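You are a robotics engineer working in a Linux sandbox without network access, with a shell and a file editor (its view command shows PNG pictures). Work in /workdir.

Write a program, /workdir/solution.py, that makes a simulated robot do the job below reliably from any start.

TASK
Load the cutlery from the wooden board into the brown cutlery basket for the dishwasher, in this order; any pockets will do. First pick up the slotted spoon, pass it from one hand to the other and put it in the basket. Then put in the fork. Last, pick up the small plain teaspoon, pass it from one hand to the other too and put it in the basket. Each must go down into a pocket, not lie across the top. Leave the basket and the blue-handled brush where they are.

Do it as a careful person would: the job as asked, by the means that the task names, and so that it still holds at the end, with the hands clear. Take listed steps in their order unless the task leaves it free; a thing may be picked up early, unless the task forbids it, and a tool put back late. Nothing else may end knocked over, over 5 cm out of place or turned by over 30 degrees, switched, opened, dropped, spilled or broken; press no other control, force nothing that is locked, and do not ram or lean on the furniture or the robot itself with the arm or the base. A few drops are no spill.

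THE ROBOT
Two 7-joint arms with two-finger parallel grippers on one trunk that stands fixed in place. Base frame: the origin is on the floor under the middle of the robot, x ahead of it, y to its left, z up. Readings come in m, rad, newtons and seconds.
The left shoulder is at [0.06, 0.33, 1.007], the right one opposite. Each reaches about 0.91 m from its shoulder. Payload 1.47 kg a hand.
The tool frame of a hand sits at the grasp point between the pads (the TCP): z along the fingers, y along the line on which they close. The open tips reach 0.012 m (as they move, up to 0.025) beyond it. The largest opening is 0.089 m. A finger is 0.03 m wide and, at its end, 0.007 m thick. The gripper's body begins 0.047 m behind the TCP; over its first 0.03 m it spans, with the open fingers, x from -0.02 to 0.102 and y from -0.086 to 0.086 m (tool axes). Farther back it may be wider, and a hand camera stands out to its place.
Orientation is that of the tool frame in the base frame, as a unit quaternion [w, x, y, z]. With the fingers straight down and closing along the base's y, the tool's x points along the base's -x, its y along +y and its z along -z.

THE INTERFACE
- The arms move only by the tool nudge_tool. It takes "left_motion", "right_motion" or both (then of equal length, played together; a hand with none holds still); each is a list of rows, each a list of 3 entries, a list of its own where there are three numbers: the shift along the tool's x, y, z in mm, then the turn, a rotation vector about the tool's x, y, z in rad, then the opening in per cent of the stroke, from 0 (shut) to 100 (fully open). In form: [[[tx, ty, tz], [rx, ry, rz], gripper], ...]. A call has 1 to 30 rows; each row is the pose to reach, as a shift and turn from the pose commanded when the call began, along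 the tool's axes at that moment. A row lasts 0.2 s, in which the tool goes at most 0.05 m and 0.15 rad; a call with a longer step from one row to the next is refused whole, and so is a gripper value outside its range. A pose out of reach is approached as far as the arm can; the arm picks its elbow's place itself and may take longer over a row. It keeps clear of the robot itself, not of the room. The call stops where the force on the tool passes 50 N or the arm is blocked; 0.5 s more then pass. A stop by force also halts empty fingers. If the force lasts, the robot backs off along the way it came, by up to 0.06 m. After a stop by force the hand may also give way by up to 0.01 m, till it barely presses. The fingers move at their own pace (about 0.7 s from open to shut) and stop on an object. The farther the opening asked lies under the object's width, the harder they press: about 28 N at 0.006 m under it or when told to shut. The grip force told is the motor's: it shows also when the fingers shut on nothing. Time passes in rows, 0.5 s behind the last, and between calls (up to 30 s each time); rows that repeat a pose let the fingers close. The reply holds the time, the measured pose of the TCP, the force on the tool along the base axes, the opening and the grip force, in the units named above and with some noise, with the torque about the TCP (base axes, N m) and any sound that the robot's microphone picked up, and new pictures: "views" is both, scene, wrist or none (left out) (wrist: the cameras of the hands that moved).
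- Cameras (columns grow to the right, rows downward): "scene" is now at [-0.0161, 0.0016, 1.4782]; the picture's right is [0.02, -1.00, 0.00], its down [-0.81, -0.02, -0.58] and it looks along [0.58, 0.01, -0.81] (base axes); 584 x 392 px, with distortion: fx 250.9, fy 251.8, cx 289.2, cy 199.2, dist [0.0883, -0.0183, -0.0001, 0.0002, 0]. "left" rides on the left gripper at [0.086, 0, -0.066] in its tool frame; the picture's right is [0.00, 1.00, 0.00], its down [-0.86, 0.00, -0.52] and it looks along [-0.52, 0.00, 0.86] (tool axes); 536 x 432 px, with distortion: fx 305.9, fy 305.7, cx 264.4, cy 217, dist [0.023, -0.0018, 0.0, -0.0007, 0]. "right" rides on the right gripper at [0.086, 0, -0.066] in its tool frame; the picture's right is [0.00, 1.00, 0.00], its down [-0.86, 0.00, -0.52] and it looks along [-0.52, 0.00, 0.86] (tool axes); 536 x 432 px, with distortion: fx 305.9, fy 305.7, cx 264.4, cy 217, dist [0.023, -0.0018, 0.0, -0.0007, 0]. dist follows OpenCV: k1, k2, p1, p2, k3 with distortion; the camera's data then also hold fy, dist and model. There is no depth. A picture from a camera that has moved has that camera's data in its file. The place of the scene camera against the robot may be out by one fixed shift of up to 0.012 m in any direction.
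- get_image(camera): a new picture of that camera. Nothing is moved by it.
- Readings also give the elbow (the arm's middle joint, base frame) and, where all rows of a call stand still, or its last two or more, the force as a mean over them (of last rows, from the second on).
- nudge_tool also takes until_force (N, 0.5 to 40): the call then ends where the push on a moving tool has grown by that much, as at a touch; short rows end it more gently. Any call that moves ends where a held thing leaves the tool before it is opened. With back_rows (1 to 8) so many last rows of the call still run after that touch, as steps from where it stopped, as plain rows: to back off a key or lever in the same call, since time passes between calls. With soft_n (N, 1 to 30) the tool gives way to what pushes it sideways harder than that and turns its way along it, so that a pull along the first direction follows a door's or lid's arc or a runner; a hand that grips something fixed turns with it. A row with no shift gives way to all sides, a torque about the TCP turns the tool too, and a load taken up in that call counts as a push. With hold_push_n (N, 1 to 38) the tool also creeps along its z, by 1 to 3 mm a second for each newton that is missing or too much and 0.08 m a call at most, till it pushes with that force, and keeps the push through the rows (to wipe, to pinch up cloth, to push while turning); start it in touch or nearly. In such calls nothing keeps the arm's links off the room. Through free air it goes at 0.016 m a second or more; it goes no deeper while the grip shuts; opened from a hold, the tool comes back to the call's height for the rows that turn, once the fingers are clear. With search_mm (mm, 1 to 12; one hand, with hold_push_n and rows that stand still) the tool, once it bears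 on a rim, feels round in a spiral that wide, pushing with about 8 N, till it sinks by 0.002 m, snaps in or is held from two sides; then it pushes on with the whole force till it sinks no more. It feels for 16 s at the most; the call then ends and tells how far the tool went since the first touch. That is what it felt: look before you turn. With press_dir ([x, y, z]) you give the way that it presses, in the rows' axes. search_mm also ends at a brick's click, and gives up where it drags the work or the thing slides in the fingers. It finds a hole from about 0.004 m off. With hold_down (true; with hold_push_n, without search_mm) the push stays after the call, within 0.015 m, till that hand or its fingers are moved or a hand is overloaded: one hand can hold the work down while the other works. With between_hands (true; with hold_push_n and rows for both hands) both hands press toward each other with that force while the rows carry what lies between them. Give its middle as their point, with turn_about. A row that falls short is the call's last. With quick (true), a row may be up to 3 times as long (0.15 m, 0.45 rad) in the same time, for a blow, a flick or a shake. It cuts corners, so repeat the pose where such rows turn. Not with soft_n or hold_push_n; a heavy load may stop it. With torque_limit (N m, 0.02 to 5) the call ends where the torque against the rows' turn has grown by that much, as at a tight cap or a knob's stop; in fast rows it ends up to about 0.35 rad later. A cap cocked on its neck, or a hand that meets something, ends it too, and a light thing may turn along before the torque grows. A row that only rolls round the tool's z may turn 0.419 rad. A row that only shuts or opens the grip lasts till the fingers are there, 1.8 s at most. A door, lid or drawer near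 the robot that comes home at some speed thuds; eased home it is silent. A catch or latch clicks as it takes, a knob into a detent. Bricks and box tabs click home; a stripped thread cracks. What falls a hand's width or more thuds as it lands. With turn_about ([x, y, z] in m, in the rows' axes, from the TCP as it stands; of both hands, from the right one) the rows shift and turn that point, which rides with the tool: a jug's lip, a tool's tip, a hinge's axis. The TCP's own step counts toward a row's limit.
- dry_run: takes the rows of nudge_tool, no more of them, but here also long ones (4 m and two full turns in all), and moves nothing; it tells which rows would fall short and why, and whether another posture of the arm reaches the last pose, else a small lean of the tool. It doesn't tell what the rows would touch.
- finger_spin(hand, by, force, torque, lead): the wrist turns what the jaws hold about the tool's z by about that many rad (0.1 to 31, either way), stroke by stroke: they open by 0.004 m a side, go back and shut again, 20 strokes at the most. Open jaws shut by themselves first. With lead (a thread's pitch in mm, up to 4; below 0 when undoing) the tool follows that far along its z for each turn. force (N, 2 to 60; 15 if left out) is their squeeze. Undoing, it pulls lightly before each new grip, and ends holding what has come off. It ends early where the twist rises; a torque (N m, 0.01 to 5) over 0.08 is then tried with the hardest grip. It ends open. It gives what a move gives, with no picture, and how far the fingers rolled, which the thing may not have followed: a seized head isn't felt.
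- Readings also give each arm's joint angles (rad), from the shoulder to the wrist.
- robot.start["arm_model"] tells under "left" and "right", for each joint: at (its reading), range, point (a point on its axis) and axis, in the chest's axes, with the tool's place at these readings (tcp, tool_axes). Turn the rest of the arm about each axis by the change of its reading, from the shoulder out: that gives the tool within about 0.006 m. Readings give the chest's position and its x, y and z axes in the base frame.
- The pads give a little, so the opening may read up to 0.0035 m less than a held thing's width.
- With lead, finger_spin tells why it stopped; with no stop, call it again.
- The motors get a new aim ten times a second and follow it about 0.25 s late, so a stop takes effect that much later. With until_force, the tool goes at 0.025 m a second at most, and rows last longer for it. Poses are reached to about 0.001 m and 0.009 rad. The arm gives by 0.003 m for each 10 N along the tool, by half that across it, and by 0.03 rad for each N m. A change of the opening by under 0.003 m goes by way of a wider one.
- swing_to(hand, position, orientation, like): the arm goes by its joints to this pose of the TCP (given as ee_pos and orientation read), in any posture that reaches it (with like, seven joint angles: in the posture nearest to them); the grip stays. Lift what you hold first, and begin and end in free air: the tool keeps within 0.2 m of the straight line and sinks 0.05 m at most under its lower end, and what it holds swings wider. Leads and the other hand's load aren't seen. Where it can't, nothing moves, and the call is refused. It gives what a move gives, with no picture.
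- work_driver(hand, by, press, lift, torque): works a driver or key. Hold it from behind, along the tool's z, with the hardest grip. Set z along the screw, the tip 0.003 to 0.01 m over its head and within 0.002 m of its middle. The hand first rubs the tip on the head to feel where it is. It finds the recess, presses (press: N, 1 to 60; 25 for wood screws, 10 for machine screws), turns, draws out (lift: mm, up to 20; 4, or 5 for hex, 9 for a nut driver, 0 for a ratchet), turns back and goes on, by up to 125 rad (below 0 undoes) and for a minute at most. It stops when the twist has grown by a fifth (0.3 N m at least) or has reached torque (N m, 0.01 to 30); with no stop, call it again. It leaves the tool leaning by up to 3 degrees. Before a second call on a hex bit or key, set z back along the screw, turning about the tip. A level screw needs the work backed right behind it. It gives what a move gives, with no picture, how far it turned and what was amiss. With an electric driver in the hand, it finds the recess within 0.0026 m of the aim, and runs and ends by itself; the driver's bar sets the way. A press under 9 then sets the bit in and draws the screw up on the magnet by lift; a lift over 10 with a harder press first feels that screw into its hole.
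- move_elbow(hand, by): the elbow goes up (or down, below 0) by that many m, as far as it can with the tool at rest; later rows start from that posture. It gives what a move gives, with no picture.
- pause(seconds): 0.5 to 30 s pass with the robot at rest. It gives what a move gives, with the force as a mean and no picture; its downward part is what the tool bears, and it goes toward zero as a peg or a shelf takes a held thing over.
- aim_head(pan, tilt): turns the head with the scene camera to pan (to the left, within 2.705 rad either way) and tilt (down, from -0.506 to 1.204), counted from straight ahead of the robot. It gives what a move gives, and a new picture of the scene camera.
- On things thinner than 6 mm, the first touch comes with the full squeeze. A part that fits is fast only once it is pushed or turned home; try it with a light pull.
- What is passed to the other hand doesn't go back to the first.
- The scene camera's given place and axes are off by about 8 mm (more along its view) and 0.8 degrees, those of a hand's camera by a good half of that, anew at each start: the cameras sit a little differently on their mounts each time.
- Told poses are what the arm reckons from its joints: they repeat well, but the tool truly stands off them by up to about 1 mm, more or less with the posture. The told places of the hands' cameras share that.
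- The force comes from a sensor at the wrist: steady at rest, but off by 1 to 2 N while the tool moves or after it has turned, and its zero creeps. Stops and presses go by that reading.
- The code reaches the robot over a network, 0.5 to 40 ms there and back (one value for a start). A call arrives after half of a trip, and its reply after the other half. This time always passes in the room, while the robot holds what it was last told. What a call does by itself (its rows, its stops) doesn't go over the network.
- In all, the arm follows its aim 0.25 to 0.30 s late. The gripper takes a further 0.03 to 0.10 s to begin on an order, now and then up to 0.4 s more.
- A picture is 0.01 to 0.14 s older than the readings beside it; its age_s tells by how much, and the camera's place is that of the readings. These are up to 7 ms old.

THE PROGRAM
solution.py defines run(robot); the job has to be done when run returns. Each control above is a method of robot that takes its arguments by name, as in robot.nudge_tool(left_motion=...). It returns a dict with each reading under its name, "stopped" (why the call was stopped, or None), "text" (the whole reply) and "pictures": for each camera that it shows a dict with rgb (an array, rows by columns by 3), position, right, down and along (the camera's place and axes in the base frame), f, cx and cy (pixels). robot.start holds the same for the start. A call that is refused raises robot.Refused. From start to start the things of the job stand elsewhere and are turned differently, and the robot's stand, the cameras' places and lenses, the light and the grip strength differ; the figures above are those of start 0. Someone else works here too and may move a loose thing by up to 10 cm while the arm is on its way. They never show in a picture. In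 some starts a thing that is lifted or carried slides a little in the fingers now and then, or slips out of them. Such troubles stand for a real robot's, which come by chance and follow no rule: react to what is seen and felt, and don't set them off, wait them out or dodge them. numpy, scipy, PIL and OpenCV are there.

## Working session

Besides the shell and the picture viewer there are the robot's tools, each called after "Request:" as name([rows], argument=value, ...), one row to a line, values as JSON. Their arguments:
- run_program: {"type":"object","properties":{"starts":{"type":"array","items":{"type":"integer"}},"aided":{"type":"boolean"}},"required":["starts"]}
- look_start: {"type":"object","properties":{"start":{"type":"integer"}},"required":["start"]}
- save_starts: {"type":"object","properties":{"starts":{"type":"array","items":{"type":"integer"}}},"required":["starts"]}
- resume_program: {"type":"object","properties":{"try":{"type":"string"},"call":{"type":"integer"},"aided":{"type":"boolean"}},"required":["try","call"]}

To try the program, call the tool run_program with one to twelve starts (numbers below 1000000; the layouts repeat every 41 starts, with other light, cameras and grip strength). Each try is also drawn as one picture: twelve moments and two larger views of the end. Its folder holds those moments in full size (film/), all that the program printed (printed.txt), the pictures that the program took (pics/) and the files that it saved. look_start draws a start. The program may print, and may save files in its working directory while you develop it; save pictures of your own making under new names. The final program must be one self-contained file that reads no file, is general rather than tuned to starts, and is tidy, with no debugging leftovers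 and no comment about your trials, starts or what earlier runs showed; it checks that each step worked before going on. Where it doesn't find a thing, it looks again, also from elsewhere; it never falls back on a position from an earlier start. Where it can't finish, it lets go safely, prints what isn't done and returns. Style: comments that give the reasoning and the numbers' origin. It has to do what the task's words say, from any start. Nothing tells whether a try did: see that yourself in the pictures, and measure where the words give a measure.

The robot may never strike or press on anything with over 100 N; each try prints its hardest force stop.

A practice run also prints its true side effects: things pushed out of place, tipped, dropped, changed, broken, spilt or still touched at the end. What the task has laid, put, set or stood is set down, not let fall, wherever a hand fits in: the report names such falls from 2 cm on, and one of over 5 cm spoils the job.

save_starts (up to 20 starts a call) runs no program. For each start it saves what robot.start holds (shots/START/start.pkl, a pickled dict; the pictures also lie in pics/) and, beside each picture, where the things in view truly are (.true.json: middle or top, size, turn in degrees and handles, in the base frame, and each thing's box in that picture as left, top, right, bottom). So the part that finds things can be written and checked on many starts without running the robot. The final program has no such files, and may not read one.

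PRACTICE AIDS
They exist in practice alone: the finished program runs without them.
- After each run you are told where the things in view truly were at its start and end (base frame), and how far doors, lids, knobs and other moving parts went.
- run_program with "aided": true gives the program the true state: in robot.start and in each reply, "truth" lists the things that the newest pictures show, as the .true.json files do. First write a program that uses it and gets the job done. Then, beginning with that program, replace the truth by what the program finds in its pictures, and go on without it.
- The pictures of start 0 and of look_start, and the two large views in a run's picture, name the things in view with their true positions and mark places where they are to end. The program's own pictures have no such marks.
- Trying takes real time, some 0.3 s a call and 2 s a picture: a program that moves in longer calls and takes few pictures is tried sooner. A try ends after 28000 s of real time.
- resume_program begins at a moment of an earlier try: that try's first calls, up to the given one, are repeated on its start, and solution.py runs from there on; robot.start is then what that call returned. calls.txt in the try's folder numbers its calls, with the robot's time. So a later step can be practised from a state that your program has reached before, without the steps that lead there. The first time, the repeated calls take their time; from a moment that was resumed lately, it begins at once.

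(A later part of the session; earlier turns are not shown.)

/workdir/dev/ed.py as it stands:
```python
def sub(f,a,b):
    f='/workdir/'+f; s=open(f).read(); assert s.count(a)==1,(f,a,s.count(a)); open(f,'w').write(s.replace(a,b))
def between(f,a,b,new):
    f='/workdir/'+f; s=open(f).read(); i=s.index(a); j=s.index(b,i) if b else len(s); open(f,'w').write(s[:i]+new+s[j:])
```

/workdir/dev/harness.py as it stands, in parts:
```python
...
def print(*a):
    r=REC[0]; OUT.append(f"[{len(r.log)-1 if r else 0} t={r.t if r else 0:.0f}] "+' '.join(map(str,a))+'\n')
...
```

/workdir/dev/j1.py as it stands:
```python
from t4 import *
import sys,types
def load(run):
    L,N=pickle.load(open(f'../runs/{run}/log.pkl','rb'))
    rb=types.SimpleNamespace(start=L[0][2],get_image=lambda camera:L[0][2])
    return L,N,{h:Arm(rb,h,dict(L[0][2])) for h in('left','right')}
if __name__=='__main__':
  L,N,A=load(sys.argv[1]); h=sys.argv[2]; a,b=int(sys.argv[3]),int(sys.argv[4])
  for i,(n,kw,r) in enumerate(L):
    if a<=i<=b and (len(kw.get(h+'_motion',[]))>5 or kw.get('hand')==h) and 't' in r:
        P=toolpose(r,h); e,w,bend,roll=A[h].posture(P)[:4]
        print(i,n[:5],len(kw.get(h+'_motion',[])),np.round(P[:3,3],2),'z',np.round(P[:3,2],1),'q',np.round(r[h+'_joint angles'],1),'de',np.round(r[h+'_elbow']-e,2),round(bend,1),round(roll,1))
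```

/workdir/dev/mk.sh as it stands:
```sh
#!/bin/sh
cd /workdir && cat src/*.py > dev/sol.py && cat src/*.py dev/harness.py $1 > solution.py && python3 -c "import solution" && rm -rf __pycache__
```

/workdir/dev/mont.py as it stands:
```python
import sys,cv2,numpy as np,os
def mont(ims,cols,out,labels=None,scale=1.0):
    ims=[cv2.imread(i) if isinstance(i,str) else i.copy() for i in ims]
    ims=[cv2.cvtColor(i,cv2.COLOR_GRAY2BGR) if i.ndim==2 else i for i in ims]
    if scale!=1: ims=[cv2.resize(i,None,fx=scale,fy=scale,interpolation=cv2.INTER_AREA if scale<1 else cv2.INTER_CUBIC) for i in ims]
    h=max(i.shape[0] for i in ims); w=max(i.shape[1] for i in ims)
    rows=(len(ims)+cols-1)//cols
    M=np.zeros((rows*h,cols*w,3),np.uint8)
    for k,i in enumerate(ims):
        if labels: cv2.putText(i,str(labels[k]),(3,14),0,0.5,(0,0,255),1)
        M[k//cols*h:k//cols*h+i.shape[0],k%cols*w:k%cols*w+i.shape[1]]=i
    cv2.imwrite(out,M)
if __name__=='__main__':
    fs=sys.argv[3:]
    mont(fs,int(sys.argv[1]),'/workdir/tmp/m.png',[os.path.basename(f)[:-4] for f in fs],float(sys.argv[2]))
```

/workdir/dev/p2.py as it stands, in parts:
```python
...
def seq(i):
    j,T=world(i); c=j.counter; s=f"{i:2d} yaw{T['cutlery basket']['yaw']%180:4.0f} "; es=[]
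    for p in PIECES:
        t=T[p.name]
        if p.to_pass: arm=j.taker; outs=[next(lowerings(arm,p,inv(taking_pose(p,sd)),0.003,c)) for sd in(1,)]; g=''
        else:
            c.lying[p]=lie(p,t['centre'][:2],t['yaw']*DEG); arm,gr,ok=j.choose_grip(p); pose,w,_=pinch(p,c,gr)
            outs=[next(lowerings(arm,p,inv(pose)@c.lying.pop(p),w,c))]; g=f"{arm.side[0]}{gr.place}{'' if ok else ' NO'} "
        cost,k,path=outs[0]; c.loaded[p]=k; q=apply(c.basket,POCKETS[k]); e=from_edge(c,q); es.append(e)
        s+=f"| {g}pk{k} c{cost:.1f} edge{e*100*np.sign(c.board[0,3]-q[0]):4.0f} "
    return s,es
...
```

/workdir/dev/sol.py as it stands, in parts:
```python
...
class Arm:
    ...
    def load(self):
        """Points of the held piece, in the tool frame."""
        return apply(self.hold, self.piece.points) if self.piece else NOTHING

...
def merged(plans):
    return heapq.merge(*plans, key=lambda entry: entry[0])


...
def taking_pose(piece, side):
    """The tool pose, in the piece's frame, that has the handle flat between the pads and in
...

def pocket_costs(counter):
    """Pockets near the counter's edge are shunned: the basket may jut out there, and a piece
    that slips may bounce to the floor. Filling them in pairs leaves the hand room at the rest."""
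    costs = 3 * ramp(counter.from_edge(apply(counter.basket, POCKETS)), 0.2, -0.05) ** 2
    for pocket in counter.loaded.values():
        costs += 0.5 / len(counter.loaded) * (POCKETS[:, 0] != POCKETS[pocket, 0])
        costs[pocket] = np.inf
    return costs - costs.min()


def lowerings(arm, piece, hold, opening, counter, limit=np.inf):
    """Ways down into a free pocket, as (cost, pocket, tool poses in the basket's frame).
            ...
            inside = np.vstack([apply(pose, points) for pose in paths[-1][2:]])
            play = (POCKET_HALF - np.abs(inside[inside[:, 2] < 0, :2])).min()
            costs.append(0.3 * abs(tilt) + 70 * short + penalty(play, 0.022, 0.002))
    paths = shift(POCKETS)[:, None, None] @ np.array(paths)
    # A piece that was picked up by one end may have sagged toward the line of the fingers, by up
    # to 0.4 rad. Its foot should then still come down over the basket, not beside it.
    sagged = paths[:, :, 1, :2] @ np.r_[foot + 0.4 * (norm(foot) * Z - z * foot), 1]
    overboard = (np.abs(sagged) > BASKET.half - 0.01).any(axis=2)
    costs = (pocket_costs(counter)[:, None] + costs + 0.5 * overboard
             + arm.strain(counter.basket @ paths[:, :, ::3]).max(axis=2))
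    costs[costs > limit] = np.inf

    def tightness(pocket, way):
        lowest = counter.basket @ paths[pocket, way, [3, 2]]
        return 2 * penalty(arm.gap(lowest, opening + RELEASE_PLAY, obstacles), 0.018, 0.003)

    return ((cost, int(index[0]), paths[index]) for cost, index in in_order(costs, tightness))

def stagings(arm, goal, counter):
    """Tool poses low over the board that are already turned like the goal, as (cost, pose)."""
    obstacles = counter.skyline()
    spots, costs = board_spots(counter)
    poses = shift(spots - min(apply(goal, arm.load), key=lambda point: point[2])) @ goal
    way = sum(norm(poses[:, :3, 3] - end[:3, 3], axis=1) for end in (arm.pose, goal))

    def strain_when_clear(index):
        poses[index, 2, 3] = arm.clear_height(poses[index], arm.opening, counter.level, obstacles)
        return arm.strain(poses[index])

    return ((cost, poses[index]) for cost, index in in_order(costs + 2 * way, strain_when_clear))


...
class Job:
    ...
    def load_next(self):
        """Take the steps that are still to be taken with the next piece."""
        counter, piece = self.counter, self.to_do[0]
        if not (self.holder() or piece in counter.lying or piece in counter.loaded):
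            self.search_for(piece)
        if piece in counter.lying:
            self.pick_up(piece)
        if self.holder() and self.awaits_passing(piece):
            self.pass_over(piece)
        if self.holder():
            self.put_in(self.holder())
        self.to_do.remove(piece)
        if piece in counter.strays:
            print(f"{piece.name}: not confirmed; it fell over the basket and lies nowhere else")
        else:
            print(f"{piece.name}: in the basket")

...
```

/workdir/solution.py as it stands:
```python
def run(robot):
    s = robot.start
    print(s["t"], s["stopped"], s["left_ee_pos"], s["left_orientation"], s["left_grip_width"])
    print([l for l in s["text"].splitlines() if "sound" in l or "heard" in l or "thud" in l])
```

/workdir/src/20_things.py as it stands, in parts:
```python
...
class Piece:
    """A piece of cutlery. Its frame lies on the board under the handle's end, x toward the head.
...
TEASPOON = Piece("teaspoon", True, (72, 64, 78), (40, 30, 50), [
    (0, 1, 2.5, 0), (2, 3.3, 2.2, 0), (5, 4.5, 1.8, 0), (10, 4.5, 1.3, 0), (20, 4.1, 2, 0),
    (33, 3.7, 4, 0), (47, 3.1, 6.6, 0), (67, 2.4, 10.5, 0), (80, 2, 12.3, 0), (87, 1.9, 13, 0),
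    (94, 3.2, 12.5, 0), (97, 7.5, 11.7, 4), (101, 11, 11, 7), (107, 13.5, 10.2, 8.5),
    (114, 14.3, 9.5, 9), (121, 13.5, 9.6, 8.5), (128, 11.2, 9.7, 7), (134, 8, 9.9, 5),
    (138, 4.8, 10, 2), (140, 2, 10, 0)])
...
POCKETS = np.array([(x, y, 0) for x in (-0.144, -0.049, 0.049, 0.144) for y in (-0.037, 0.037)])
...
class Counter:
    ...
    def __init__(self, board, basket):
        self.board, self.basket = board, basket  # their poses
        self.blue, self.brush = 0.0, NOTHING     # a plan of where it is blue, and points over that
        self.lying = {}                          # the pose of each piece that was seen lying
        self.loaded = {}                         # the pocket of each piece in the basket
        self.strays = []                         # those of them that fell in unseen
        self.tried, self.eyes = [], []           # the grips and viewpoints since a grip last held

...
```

Request:
resume_program(try="042_start123456", call=219)

```text
start 123456: the program ran to its end; ended at 374 s after 0 calls; force stops 0; side effects: teaspoon is still touched; picture: runs/043_start123456/film.png
truly, at the start (base frame, m): slotted spoon middle [0.655, 0.046, 0.89], turned 176.0 degrees; cutlery basket middle [0.641, 0.602, 0.934], turned -67.0 degrees; fork middle [0.57, 0.202, 0.89], turned 127.0 degrees; teaspoon middle [0.62, -0.024, 0.887], turned 0.0 degrees; large wooden board middle [0.64, -0.014, 0.874], turned -90.0 degrees; dish brush middle [0.64, -0.144, 0.9], turned 0.0 degrees
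truly, at the end (base frame, m): slotted spoon middle [0.594, 0.551, 0.951], turned -9.0 degrees; cutlery basket middle [0.641, 0.602, 0.934], turned -67.0 degrees; fork middle [0.565, 0.626, 0.945], turned 123.0 degrees; teaspoon middle [0.582, 0.225, 0.972], turned 39.0 degrees; large wooden board middle [0.64, -0.014, 0.874], turned -90.0 degrees; top bench drawer unit drawer middle [0.668, 0.4, 0.744], slid to 0.0 (shut 0.0, open 0.475); dish brush middle [0.64, -0.144, 0.9], turned 0.0 degrees
truly, parts that move: top bench drawer unit drawer slides from 0 (shut) to 475 (open) mm: 0 at the start, 0 to 0 on the way, 0 at the end; second bench drawer unit drawer slides from 0 (shut) to 475 (open) mm: 0 at the start, 0 to 0 on the way, 0 at the end; belt switch turns from 0 (shut) to 50 (open) degrees: 0 at the start, 0 to 0 on the way, 0 at the end; green wash button slides from 0 (shut) to 4 (open) mm: -0 at the start, -0 to -0 on the way, -0 at the end; red stop button slides from 0 (shut) to 4 (open) mm: -0 at the start, -0 to -0 on the way, -0 at the end; left bench cupboard door turns from 0 (shut) to 108 (open) degrees: 0 at the start, 0 to 0 on the way, 0 at the end
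374.4 None [0.571, 0.2221, 1.0286] [-0.004, 0.974, 0.207, 0.09] 0.0036
[]
```

Request:
resume_program(try="042_start123456", call=221)

```text
start 123456: the program ran to its end; ended at 378 s after 0 calls; force stops 0; side effects: teaspoon is still touched; picture: runs/044_start123456/film.png
truly, at the start (base frame, m): slotted spoon middle [0.655, 0.046, 0.89], turned 176.0 degrees; cutlery basket middle [0.641, 0.602, 0.934], turned -67.0 degrees; fork middle [0.57, 0.202, 0.89], turned 127.0 degrees; teaspoon middle [0.62, -0.024, 0.887], turned 0.0 degrees; large wooden board middle [0.64, -0.014, 0.874], turned -90.0 degrees; dish brush middle [0.64, -0.144, 0.9], turned 0.0 degrees
truly, at the end (base frame, m): slotted spoon middle [0.594, 0.551, 0.951], turned -9.0 degrees; cutlery basket middle [0.641, 0.602, 0.934], turned -67.0 degrees; fork middle [0.565, 0.626, 0.945], turned 123.0 degrees; teaspoon middle [0.511, 0.503, 1.101], turned 38.0 degrees
truly, parts that move: top bench drawer unit drawer slides from 0 (shut) to 475 (open) mm: 0 at the start, 0 to 0 on the way, 0 at the end
377.8 None [0.5011, 0.5017, 1.1584] [-0.004, 0.975, 0.205, 0.087] 0.0036
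[]
```

Request:
resume_program(try="042_start123456", call=223)

```text
start 123456: the program ran to its end; ended at 380 s after 0 calls; force stops 0; side effects: teaspoon was dropped, not set down; teaspoon was let fall 16 cm into its place; picture: runs/045_start123456/film.png
truly, at the start (base frame, m): slotted spoon middle [0.655, 0.046, 0.89], turned 176.0 degrees; cutlery basket middle [0.641, 0.602, 0.934], turned -67.0 degrees; fork middle [0.57, 0.202, 0.89], turned 127.0 degrees; teaspoon middle [0.62, -0.024, 0.887], turned 0.0 degrees; large wooden board middle [0.64, -0.014, 0.874], turned -90.0 degrees; dish brush middle [0.64, -0.144, 0.9], turned 0.0 degrees
truly, at the end (base frame, m): slotted spoon middle [0.594, 0.551, 0.951], turned -9.0 degrees; cutlery basket middle [0.641, 0.602, 0.934], turned -67.0 degrees; fork middle [0.565, 0.626, 0.945], turned 123.0 degrees; teaspoon middle [0.491, 0.512, 0.938], turned -15.0 degrees; top bench drawer unit drawer middle [0.668, 0.4, 0.744], slid to 0.0 (shut 0.0, open 0.475)
truly, parts that move: top bench drawer unit drawer slides from 0 (shut) to 475 (open) mm: 0 at the start, 0 to 0 on the way, 0 at the end
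380.0 None [0.4465, 0.4669, 1.1155] [-0.047, 0.948, 0.253, 0.188] 0.0883
['heard: thud']
```

```bash
cd /workdir; sh dev/mk.sh; python3 dev/mont.py 3 0.8 runs/042_start123456/pics/261_left.png runs/042_start123456/pics/283_left.png runs/042_start123456/pics/287_left.png; ls runs/042_start123456/film
```

```text
00_0s.png
01_22s.png
02_49s.png
03_71s.png
04_96s.png
05_119s.png
06_144s.png
07_188s.png
08_226s.png
09_281s.png
10_349s.png
11_436s.png
```

View /workdir/tmp/m.png

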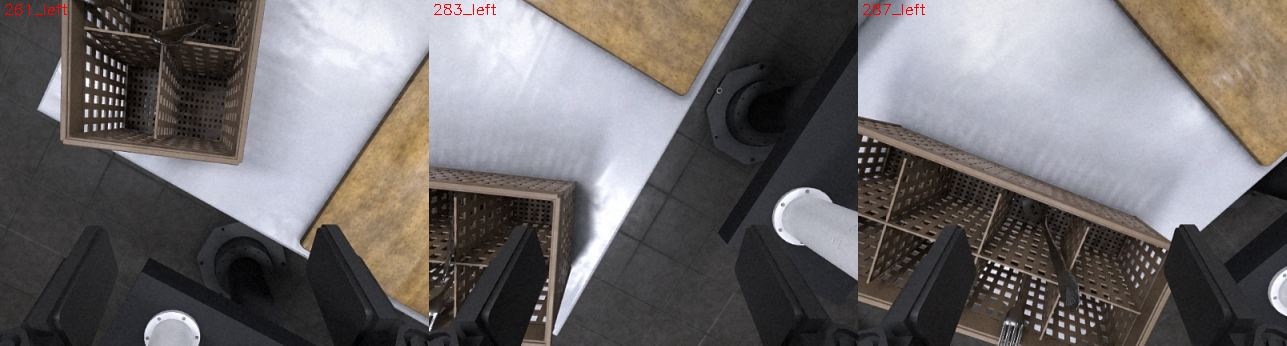

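Request:
run_program(starts=[123456], aided=true)

```text
start 123456: the program ran to its end; ended at 313 s after 165 calls; force stops 0; side effects: none; picture: runs/046_start123456/film.png
truly, at the start (base frame, m): slotted spoon middle [0.655, 0.046, 0.89], turned 176.0 degrees; cutlery basket middle [0.641, 0.602, 0.934], turned -67.0 degrees; fork middle [0.57, 0.202, 0.89], turned 127.0 degrees; teaspoon middle [0.62, -0.024, 0.887], turned 0.0 degrees; large wooden board middle [0.64, -0.014, 0.874], turned -90.0 degrees; dish brush middle [0.64, -0.144, 0.9], turned 0.0 degrees
truly, at the end (base frame, m): slotted spoon middle [0.597, 0.556, 0.949], turned 3.0 degrees; cutlery basket middle [0.641, 0.602, 0.934], turned -67.0 degrees; fork middle [0.59, 0.614, 0.939], turned -2.0 degrees; teaspoon middle [0.497, 0.519, 0.936], turned 0.0 degrees
truly, parts that move: top bench drawer unit drawer slides from 0 (shut) to 475 (open) mm: 0 at the start, 0 to 0 on the way, 0 at the end; second bench drawer unit drawer slides from 0 (shut) to 475 (open) mm: 0 at the start, 0 to 0 on the way, 0 at the end; belt switch turns from 0 (shut) to 50 (open) degrees: 0 at the start, 0 to 0 on the way, 0 at the end; green wash button slides from 0 (shut) to 4 (open) mm: -0 at the start, -0 to -0 on the way, -0 at the end; main switch turns from 0 (shut) to 90 (open) degrees: 0 at the start, 0 to 0 on the way, 0 at the end; left bench cupboard door turns from 0 (shut) to 108 (open) degrees: 0 at the start, 0 to 0 on the way, 0 at the end
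```

```bash
cd /workdir; cp dev/final_v2.py solution.py; ls dev; sed -n 1,60p dev/p3.py
```

```text
a1.py
b1.py
b2.py
b3.py
base0.py
bm.py
c1.py
cal4.pkl
calib.py
cam.py
chk.py
data.py
ed.py
ev.py
f.sh
final_v2.py
h1.py
harness.py
j1.py
mk.sh
mont.py
o1.py
o2.py
o3.py
o4.py
o5.py
o6.py
o7.py
off.pkl
p1.py
p2.py
p3.py
pairs.pkl
q1.pkl
q1.py
q2.py
q3.py
q4.pkl
q4.py
q5.py
q6.pkl
q6.py
q7.py
quick.py
r1.py
r2.py
s2.py
show.py
sl.py
sol.py
sum.py
t1.py
t2.py
t3.py
t4.py
t5.py
thr.pkl
v1.py
v1_final.py
v2.py
w1.pkl
w1.py
w2.pkl
w2.py
w3.pkl
w3.py
x_bowl.py
x_drop.py
x_ends.py
x_gap.py
x_inj.py
x_wall.py
import os
os.environ['OMP_NUM_THREADS']='1'; os.environ['OPENBLAS_NUM_THREADS']='1'
from p1 import *
def describe(j,p,depth=0):
    c=j.counter; t0=time.time()
    def no(*a): raise Setback('NOGRIP')
    j.examine=no
    try: arm,g,ok=j.choose_grip(p)
    except Setback as e: return str(e)
    t=time.time()-t0; pose,w,bite=pinch(p,c,g); s=f"{arm.side[0]} {g.place} {np.round(np.array(g[1:4])/DEG).astype(int)}"
    if not ok:
        if depth>1: return s+' STUCK'
        arm.piece,arm.hold=p,inv(pose)@c.lying.pop(p); arm.readings[arm.side+'_grip_width']=w; t0=time.time()
        try: P=j.choose_rest(arm)
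        except Setback as e: return str(e)
        c.lying[p]=P@arm.hold; j.laid_down=p; arm.piece=None
        return f"{g.place} REST {np.round(apply(c.lying[p],p.middle)[:2],2)} {yaw_of(c.lying[p][:,0])/DEG:.0f} cpu {t:.0f}+{time.time()-t0:.0f} -> "+describe(j,p,depth+1)
    if not j.awaits_passing(p):
      for cost,k,path in itertools.islice(lowerings(arm,p,inv(pose)@c.lying[p],w,c),1):
        pts=apply(path[3]@inv(pose)@c.lying[p],p.points); d=unit(pts[1]-pts[-2])
        s+=f" low {cost:.1f} short {(pts[:,2].min()+POCKET_DEPTH)*1000:.0f} tilt {np.arccos(abs(d[2]))/DEG:.0f}"
    return s
def one(i):
    rng=np.random.default_rng(i+1000*int(sys.argv[2])); i%=41; p=PIECES[int(sys.argv[1])]
    j,T=world(i); c=j.counter; j.passed={q for q in PIECES if q.to_pass}
    for q in PIECES[:PIECES.index(p)]: c.loaded[q]=next(lowerings(j.taker,SLOTTED_SPOON,inv(taking_pose(SLOTTED_SPOON,1)),0.003,c))[1]
    for q in PIECES[PIECES.index(p)+1:]:
        if q.name in T: c.lying[q]=lie(q,T[q.name]['centre'][:2],T[q.name]['yaw']*DEG)
    ob=c.obstacles()
    for _ in range(100):
        xy=[min(c.board[0,3],0.6)+rng.normal()*0.05,c.basket[1,3]-0.33+rng.normal()*0.05]; yaw=rng.uniform(-180,180); roll=np.pi*(rng.random()<0.4)
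        c.lying[p]=lie(p,xy,yaw*DEG,roll)
        if cdist(apply(c.lying[p],p.points)[:,:2],ob[:,:2]).min()>0.01: break
    return f"{i} {np.round(xy,2)} {round(yaw)} {'dn' if roll else 'up'} "+describe(j,p)
if __name__=='__main__':
    from multiprocessing import Pool
    with Pool(2) as P:
        for r in P.imap(one,eval(sys.argv[3])): print(r,flush=True)
```

```bash
cd /workdir; sed -i 's/range(41)/range(40)/' dev/p4.py; (cd dev; python3 p4.py before); cp -r src tmp/src_v2; python3 - <<'E'
import sys; sys.path.insert(0,'dev')
from ed import *
sub('src/50_plan.py','def pocket_costs(counter):','def pocket_costs(piece, counter):')
sub('src/50_plan.py','''0.2, -0.05) ** 2
    for pocket in counter.loaded.values():''','''0.2, -0.05) ** 2
    if piece is not TEASPOON:
        costs += counter.reserved
    for pocket in counter.loaded.values():''')
sub('src/50_plan.py','(pocket_costs(counter)[:, None]','(pocket_costs(piece, counter)[:, None]')
sub('src/50_plan.py','''def stagings(arm''','''def reservation(arm, piece, counter):
    """How much worse off a piece that this arm is to be passed would be without each pair of
    pockets. A short piece needs the hand upright, and so has only the nearer ones within reach."""
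    plan = merged(lowerings(arm, piece, inv(taking_pose(piece, side)), Piece.THICKNESS, counter)
                  for side in (1, -1))
    for least, best, _ in plan:
        pair = POCKETS[:, 0] == POCKETS[best, 0]
        return pair * next((cost - least for cost, pocket, _ in plan if not pair[pocket]), 3)
    return 0.0


def stagings(arm''')
sub('src/20_things.py','''        self.strays = []   ''','''        self.reserved = 0.0                      # the cost of taking each pocket from the teaspoon
        self.strays = []   ''')
E
cat src/*.py > dev/sol.py; cd dev; python3 p4.py after; python3 -c "
import numpy as np
a,b=np.load('before.npy'),np.load('after.npy')
np.set_printoptions(linewidth=200,precision=1,suppress=True)
for i in range(40):
    if abs(a[i,:,0]-b[i,:,0]).max()>1: print(i,a[i,:,0].astype(int),'->',b[i,:,0].astype(int),a[i,:,1],b[i,:,1],a[i,:,3].astype(int),b[i,:,3].astype(int))
"
```

```text
Traceback (most recent call last):
  File "/workdir/dev/p4.py", line 24, in <module>
    print('cpu',max(t for _,t in R)); R=np.array([r for r,_ in R]); np.save(sys.argv[1],R)
                ~~~^^^^^^^^^^^^^^^^
  File "/workdir/dev/p4.py", line 24, in <genexpr>
    print('cpu',max(t for _,t in R)); R=np.array([r for r,_ in R]); np.save(sys.argv[1],R)
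                          ^^^
TypeError: cannot unpack non-iterable NoneType object
Traceback (most recent call last):
  File "/workdir/dev/p4.py", line 24, in <module>
    print('cpu',max(t for _,t in R)); R=np.array([r for r,_ in R]); np.save(sys.argv[1],R)
                ~~~^^^^^^^^^^^^^^^^
  File "/workdir/dev/p4.py", line 24, in <genexpr>
    print('cpu',max(t for _,t in R)); R=np.array([r for r,_ in R]); np.save(sys.argv[1],R)
                          ^^^
TypeError: cannot unpack non-iterable NoneType object
Traceback (most recent call last):
  File "<string>", line 3, in <module>
    a,b=np.load('before.npy'),np.load('after.npy')
        ~~~~~~~^^^^^^^^^^^^^^
FileNotFoundError: [Errno 2] No such file or directory: 'before.npy'
```

```bash
cd /workdir/dev; sed -n 17,24p p4.py | cut -c1-120; python3 -c "
import p4; print(p4.one(5))"; grep -n "^def\|^if\|^for\|^[a-zA-Z]" p1.py | cut -c1-100
```

```text
        pts=apply(path[3]@hold,p.points); d=unit(pts[1]-pts[-2])
        out.append((c.from_edge(apply(c.basket,POCKETS[k]))*1000,cost-pocket_costs(*([p] if 'reservation' in globals() e
        c.loaded[p]=k
    return np.array(out),t0
if __name__=='__main__':
    from multiprocessing import Pool
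    with Pool(2) as P: R=P.map(one,range(40))
    print('cpu',max(t for _,t in R)); R=np.array([r for r,_ in R]); np.save(sys.argv[1],R)
(array([[193.55231393,   0.33786499,   0.05153471,   9.99254817,   1.        ],
       [164.63821043,   0.39154803,   0.        ,   0.41775461,   1.        ],
       [106.10435286,   0.63748025,  -0.34715738,   9.99598825,   1.        ]]), 0.2533254623413086)
1:from j1 import *
2:def world(i):
11:def lie(p,xy,yaw,roll=0):
15:def describe(j,p):
30:if __name__=='__main__':
```

```bash
cd /workdir; python3 - <<'E'
import sys; sys.path.insert(0,'dev')
from ed import *
sub('dev/p4.py',"        if p.to_pass:\n","        if not ok: arm,hold,w=j.taker,inv(taking_pose(p,1)),0.0035\n        elif p.to_pass:\n")
sub('dev/p4.py',"cost,k,path=next(lowerings(arm,p,hold,w,c))","cost,k,path=next(lowerings(arm,p,hold,w,c),(99,7,np.array([np.eye(4)]*4)))")
E
cat tmp/src_v2/*.py > dev/sol.py; (cd dev; python3 p4.py before); cat src/*.py > dev/sol.py; cd dev; python3 p4.py after; cat > cmp.py <<'E'
import numpy as np
a,b=np.load('before.npy'),np.load('after.npy')
np.set_printoptions(linewidth=200,precision=1,suppress=True)
for i in range(40):
    if abs(a[i,:,0]-b[i,:,0]).max()>1: print(i,a[i,:,0].astype(int),'->',b[i,:,0].astype(int),a[i,:,1],b[i,:,1],a[i,:,3].astype(int),b[i,:,3].astype(int))
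E
python3 cmp.py
```

```text
cpu 3.5762786865234375e-06
slotted spoon edge [127 130 137 147 150 152 152 159 164 164 165 165 167 171 172 173 174 175 179 179 181 181 183 189] 
  cost [0.1 0.1 0.1 0.1 0.1 0.3 0.3 0.3 0.3 0.4 0.5 0.5] short>5: 0 tilt>15: 5 relay 0
fork edge [ 82  92 101 106 110 122 126 132 132 133 137 143 143 143 145 146 151 152 164 164 165 167 168 168] 
  cost [0.7 0.7 0.8 0.9 0.9 0.9 1.  1.1 1.1 1.1 1.3 1.4] short>5: 6 tilt>15: 0 relay 1
teaspoon edge [ 38  57  69  74  76  81  87  94  98  98 101 106 106 108 109 110 111 111 112 112 112 113 126 127] 
  cost [0.6 0.7 0.7 0.8 0.8 1.  1.  1.  1.  1.  1.2 1.9] short>5: 1 tilt>15: 5 relay 0
cpu 0.32318639755249023
slotted spoon edge [108 130 130 141 142 146 147 164 165 168 172 173 175 181 181 181 181 183 183 189 190 190 191 192] 
  cost [0.3 0.3 0.3 0.3 0.3 0.3 0.3 0.3 0.3 0.4 0.4 0.5] short>5: 0 tilt>15: 9 relay 0
fork edge [ 58  80  82  87 101 110 111 121 122 125 126 128 132 133 137 143 164 164 167 169 170 177 177 184] 
  cost [0.5 0.7 0.9 0.9 0.9 0.9 1.  1.  1.1 1.1 1.1 1.5] short>5: 7 tilt>15: 0 relay 1
teaspoon edge [ 38  69  69  74  74  87  89  93  94  96  96  98 101 106 106 109 110 112 112 112 127 127 127 128] 
  cost [0.6 0.6 0.6 0.6 0.6 0.6 0.6 0.8 0.8 0.9 1.  1. ] short>5: 3 tilt>15: 0 relay 0
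0 [179 186 133] -> [213 125 133] [0.  0.1 0.7] [0.1 0.  0.4] [0 0 0] [9 0 0]
3 [127 143 113] -> [223 209 127] [0.1 1.1 1. ] [0.3 1.5 0.6] [ 9 10  9] [19  9  9]
4 [164  92 128] -> [146 110 128] [0.1 0.2 0. ] [0.  0.2 0.5] [9 0 0] [0 0 9]
6 [181 168  87] -> [181  87  74] [0.1 0.2 0.6] [0.3 0.  0.3] [9 0 9] [19  0  9]
8 [167 206 142] -> [142 206  93] [0.1 1.4 0.6] [0.1 0.2 0.5] [9 0 9] [9 0 9]
9 [219 218 130] -> [130 121 218] [0.1 0.2 0.6] [0.  0.2 1. ] [9 0 9] [0 0 0]
12 [171 165  76] -> [183 177 165] [0.  0.2 0.7] [0.1 0.4 0.6] [0 0 9] [9 0 9]
15 [179 132  98] -> [181 132  96] [0.  0.1 1. ] [0.1 0.1 0.3] [ 0  0 19] [9 0 9]
16 [218 151 196] -> [181 189 218] [0.  0.2 0.5] [0.  0.2 1. ] [0 0 9] [0 0 0]
19 [200 181 108] -> [108 170  89] [0.1 0.2 0.6] [0.  0.2 0.3] [9 0 9] [0 0 9]
20 [152 152  57] -> [196 196 152] [0.1 0.2 0.6] [0.3 1.  0.6] [9 0 9] [19  9  9]
21 [207 168 156] -> [168 128 156] [0.  0.1 1.2] [0.  0.3 0.1] [0 0 0] [0 0 0]
22 [189 146 111] -> [219 111  69] [0.  1.3 0.6] [0.1 1.1 0.3] [0 9 9] [ 9 10  9]
23 [159 110 189] -> [212 184  87] [0.  0.2 1. ] [0.1 0.2 0. ] [0 0 9] [9 0 0]
27 [150 132 126] -> [218  58 150] [0.1 0.2 1. ] [0.3 0.3 0.9] [ 9  0 19] [9 0 0]
32 [219 212 162] -> [190 212 199] [0.5 0.8 0.3] [0.5 0.9 0.4] [ 9 10  9] [ 9 10  9]
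33 [219 175 141] -> [141 195  96] [0.5 0.2 0.8] [0.3 0.2 0.4] [19  0 19] [19  0  9]
35 [165 106 198] -> [192  80 198] [0.  0.7 0.4] [0.2 0.3 0.4] [0 0 9] [9 0 9]
36 [152 143 111] -> [206 197 143] [0.  0.2 1. ] [0.2 0.9 0.6] [ 0  0 19] [9 0 9]
37 [137  82 134] -> [189  82 137] [0.1 0.9 1.9] [0.4 0.9 0.3] [ 9  9 19] [19  9  9]
39 [174 145  81] -> [191 220 127] [0.1 0.9 0.3] [0.1 0.2 0.8] [ 9 10  9] [9 0 9]
```

```bash
cd /workdir; python3 - <<'E'
import sys; sys.path.insert(0,'dev')
from ed import *
between('src/50_plan.py','def reservation(arm','def stagings(arm','''def reservation(arm, piece, counter):
    """How much nearer to the edge a piece that this arm will be passed has to go without each pair
    of pockets, as a cost. A short piece needs the hand upright, which shortens the reach."""
    costs = pocket_costs(piece, counter)
    plan = merged(lowerings(arm, piece, inv(taking_pose(piece, side)), Piece.THICKNESS, counter)
                  for side in (1, -1))
    for _, best, _ in plan:
        pair = POCKETS[:, 0] == POCKETS[best, 0]
        second = next((costs[pocket] for _, pocket, _ in plan if not pair[pocket]), 3)
        return pair * max(second - costs[best], 0)
    return 0.0


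''')
E
grep -n "def stagings" -B3 src/50_plan.py | head; cat src/*.py > dev/sol.py; cd dev; python3 p4.py after; python3 cmp.py; sed -i 's/costs = 3 \* ramp(counter.from_edge(apply/costs = 6 * ramp(counter.from_edge(apply/' sol.py;  python3 p4.py after
```

```text
283-    return 0.0
284-
285-
286:def stagings(arm, goal, counter):
cpu 0.5101461410522461
slotted spoon edge [101 108 127 130 130 137 141 146 147 150 152 152 159 162 164 165 167 167 168 171 173 175 179 181] 
  cost [0.1 0.1 0.1 0.2 0.3 0.3 0.3 0.3 0.3 0.3 0.4 0.5] short>5: 0 tilt>15: 6 relay 0
fork edge [ 80  82  87 101 110 110 119 121 122 126 128 132 132 133 137 143 143 143 146 151 152 164 164 165] 
  cost [0.4 0.4 0.5 0.7 0.9 0.9 0.9 1.  1.1 1.1 1.3 1.4] short>5: 5 tilt>15: 0 relay 1
teaspoon edge [ 38  57  69  74  74  76  87  89  96  96  98 106 106 109 111 111 112 112 112 113 126 127 127 128] 
  cost [0.6 0.7 0.7 0.8 0.8 1.  1.  1.  1.  1.  1.  1.9] short>5: 1 tilt>15: 4 relay 0
1 [183 197 101] -> [101 169  87] [0.1 0.2 0.5] [0.1 0.2 0.3] [9 0 9] [9 0 9]
4 [164  92 128] -> [146 110 128] [0.1 0.2 0. ] [0.  0.2 0.5] [9 0 0] [0 0 9]
6 [181 168  87] -> [181  87  74] [0.1 0.2 0.6] [0.3 0.  0.3] [9 0 9] [19  0  9]
9 [219 218 130] -> [130 121 218] [0.1 0.2 0.6] [0.  0.2 1. ] [9 0 9] [0 0 0]
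13 [194 167  94] -> [167 119 178] [0.1 1.1 0.5] [0.1 0.2 1. ] [ 9 10  0] [ 9  0 19]
15 [179 132  98] -> [181 132  96] [0.  0.1 1. ] [0.1 0.1 0.3] [ 0  0 19] [9 0 9]
19 [200 181 108] -> [108 170  89] [0.1 0.2 0.6] [0.  0.2 0.3] [9 0 9] [0 0 9]
21 [207 168 156] -> [168 128 156] [0.  0.1 1.2] [0.  0.3 0.1] [0 0 0] [0 0 0]
26 [172 215 110] -> [162 178 172] [0.1 0.2 0.4] [0.1 0.2 0.5] [9 0 9] [9 0 0]
32 [219 212 162] -> [190 212 199] [0.5 0.8 0.3] [0.5 0.9 0.4] [ 9 10  9] [ 9 10  9]
33 [219 175 141] -> [141 195  96] [0.5 0.2 0.8] [0.3 0.2 0.4] [19  0 19] [19  0  9]
35 [165 106 198] -> [192  80 198] [0.  0.7 0.4] [0.2 0.3 0.4] [0 0 9] [9 0 9]
39 [174 145  81] -> [191 220 127] [0.1 0.9 0.3] [0.1 0.2 0.8] [ 9 10  9] [9 0 9]
cpu 0.3854503631591797
slotted spoon edge [112 127 130 130 146 147 152 159 164 167 167 169 171 173 175 179 181 181 189 189 190 191 193 195] 
  cost [0.2 0.2 0.3 0.3 0.3 0.3 0.3 0.4 0.4 0.5 0.6 0.6] short>5: 0 tilt>15: 7 relay 0
fork edge [101 101 106 110 119 121 122 130 132 133 143 146 150 152 152 162 164 164 165 168 168 169 178 179] 
  cost [0.7 0.8 0.8 0.8 0.9 0.9 1.  1.1 1.1 1.3 1.4 1.5] short>5: 7 tilt>15: 0 relay 1
teaspoon edge [ 38  48  58  69  74  86  87  87 101 106 108 109 110 112 112 112 115 119 127 128 134 137 141 142] 
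  cost [0.6 0.7 0.7 0.7 0.8 1.  1.  1.2 1.2 1.2 1.6 1.7] short>5: 4 tilt>15: 3 relay 0
```

```bash
cd /workdir; cp tmp/src_v2/*.py src/; python3 - <<'E'
import sys; sys.path.insert(0,'dev')
from ed import *
sub('src/60_job.py','not confirmed; it fell over the basket and lies nowhere else','not confirmed; lost over the basket and not seen on the counter')
sub('src/20_things.py','# those of them that fell in unseen','# those of them only taken to have fallen in')
E
cat src/*.py > solution.py; cp solution.py dev/sol.py; python3 -c "import solution"; rm -rf __pycache__; awk 'length>100' solution.py; diff solution.py dev/final_v2.py; grep -n "open(\|pickle\|truth\|imwrite\|harness" solution.py; md5sum solution.py
```

```text
266c266
<         self.strays = []                         # those of them only taken to have fallen in
---
>         self.strays = []                         # those of them that fell in unseen
1601c1601
<             print(f"{piece.name}: not confirmed; lost over the basket and not seen on the counter")
---
>             print(f"{piece.name}: not confirmed; it fell over the basket and lies nowhere else")
6d3181019d9de04b635beaa3ce803112  solution.py
```

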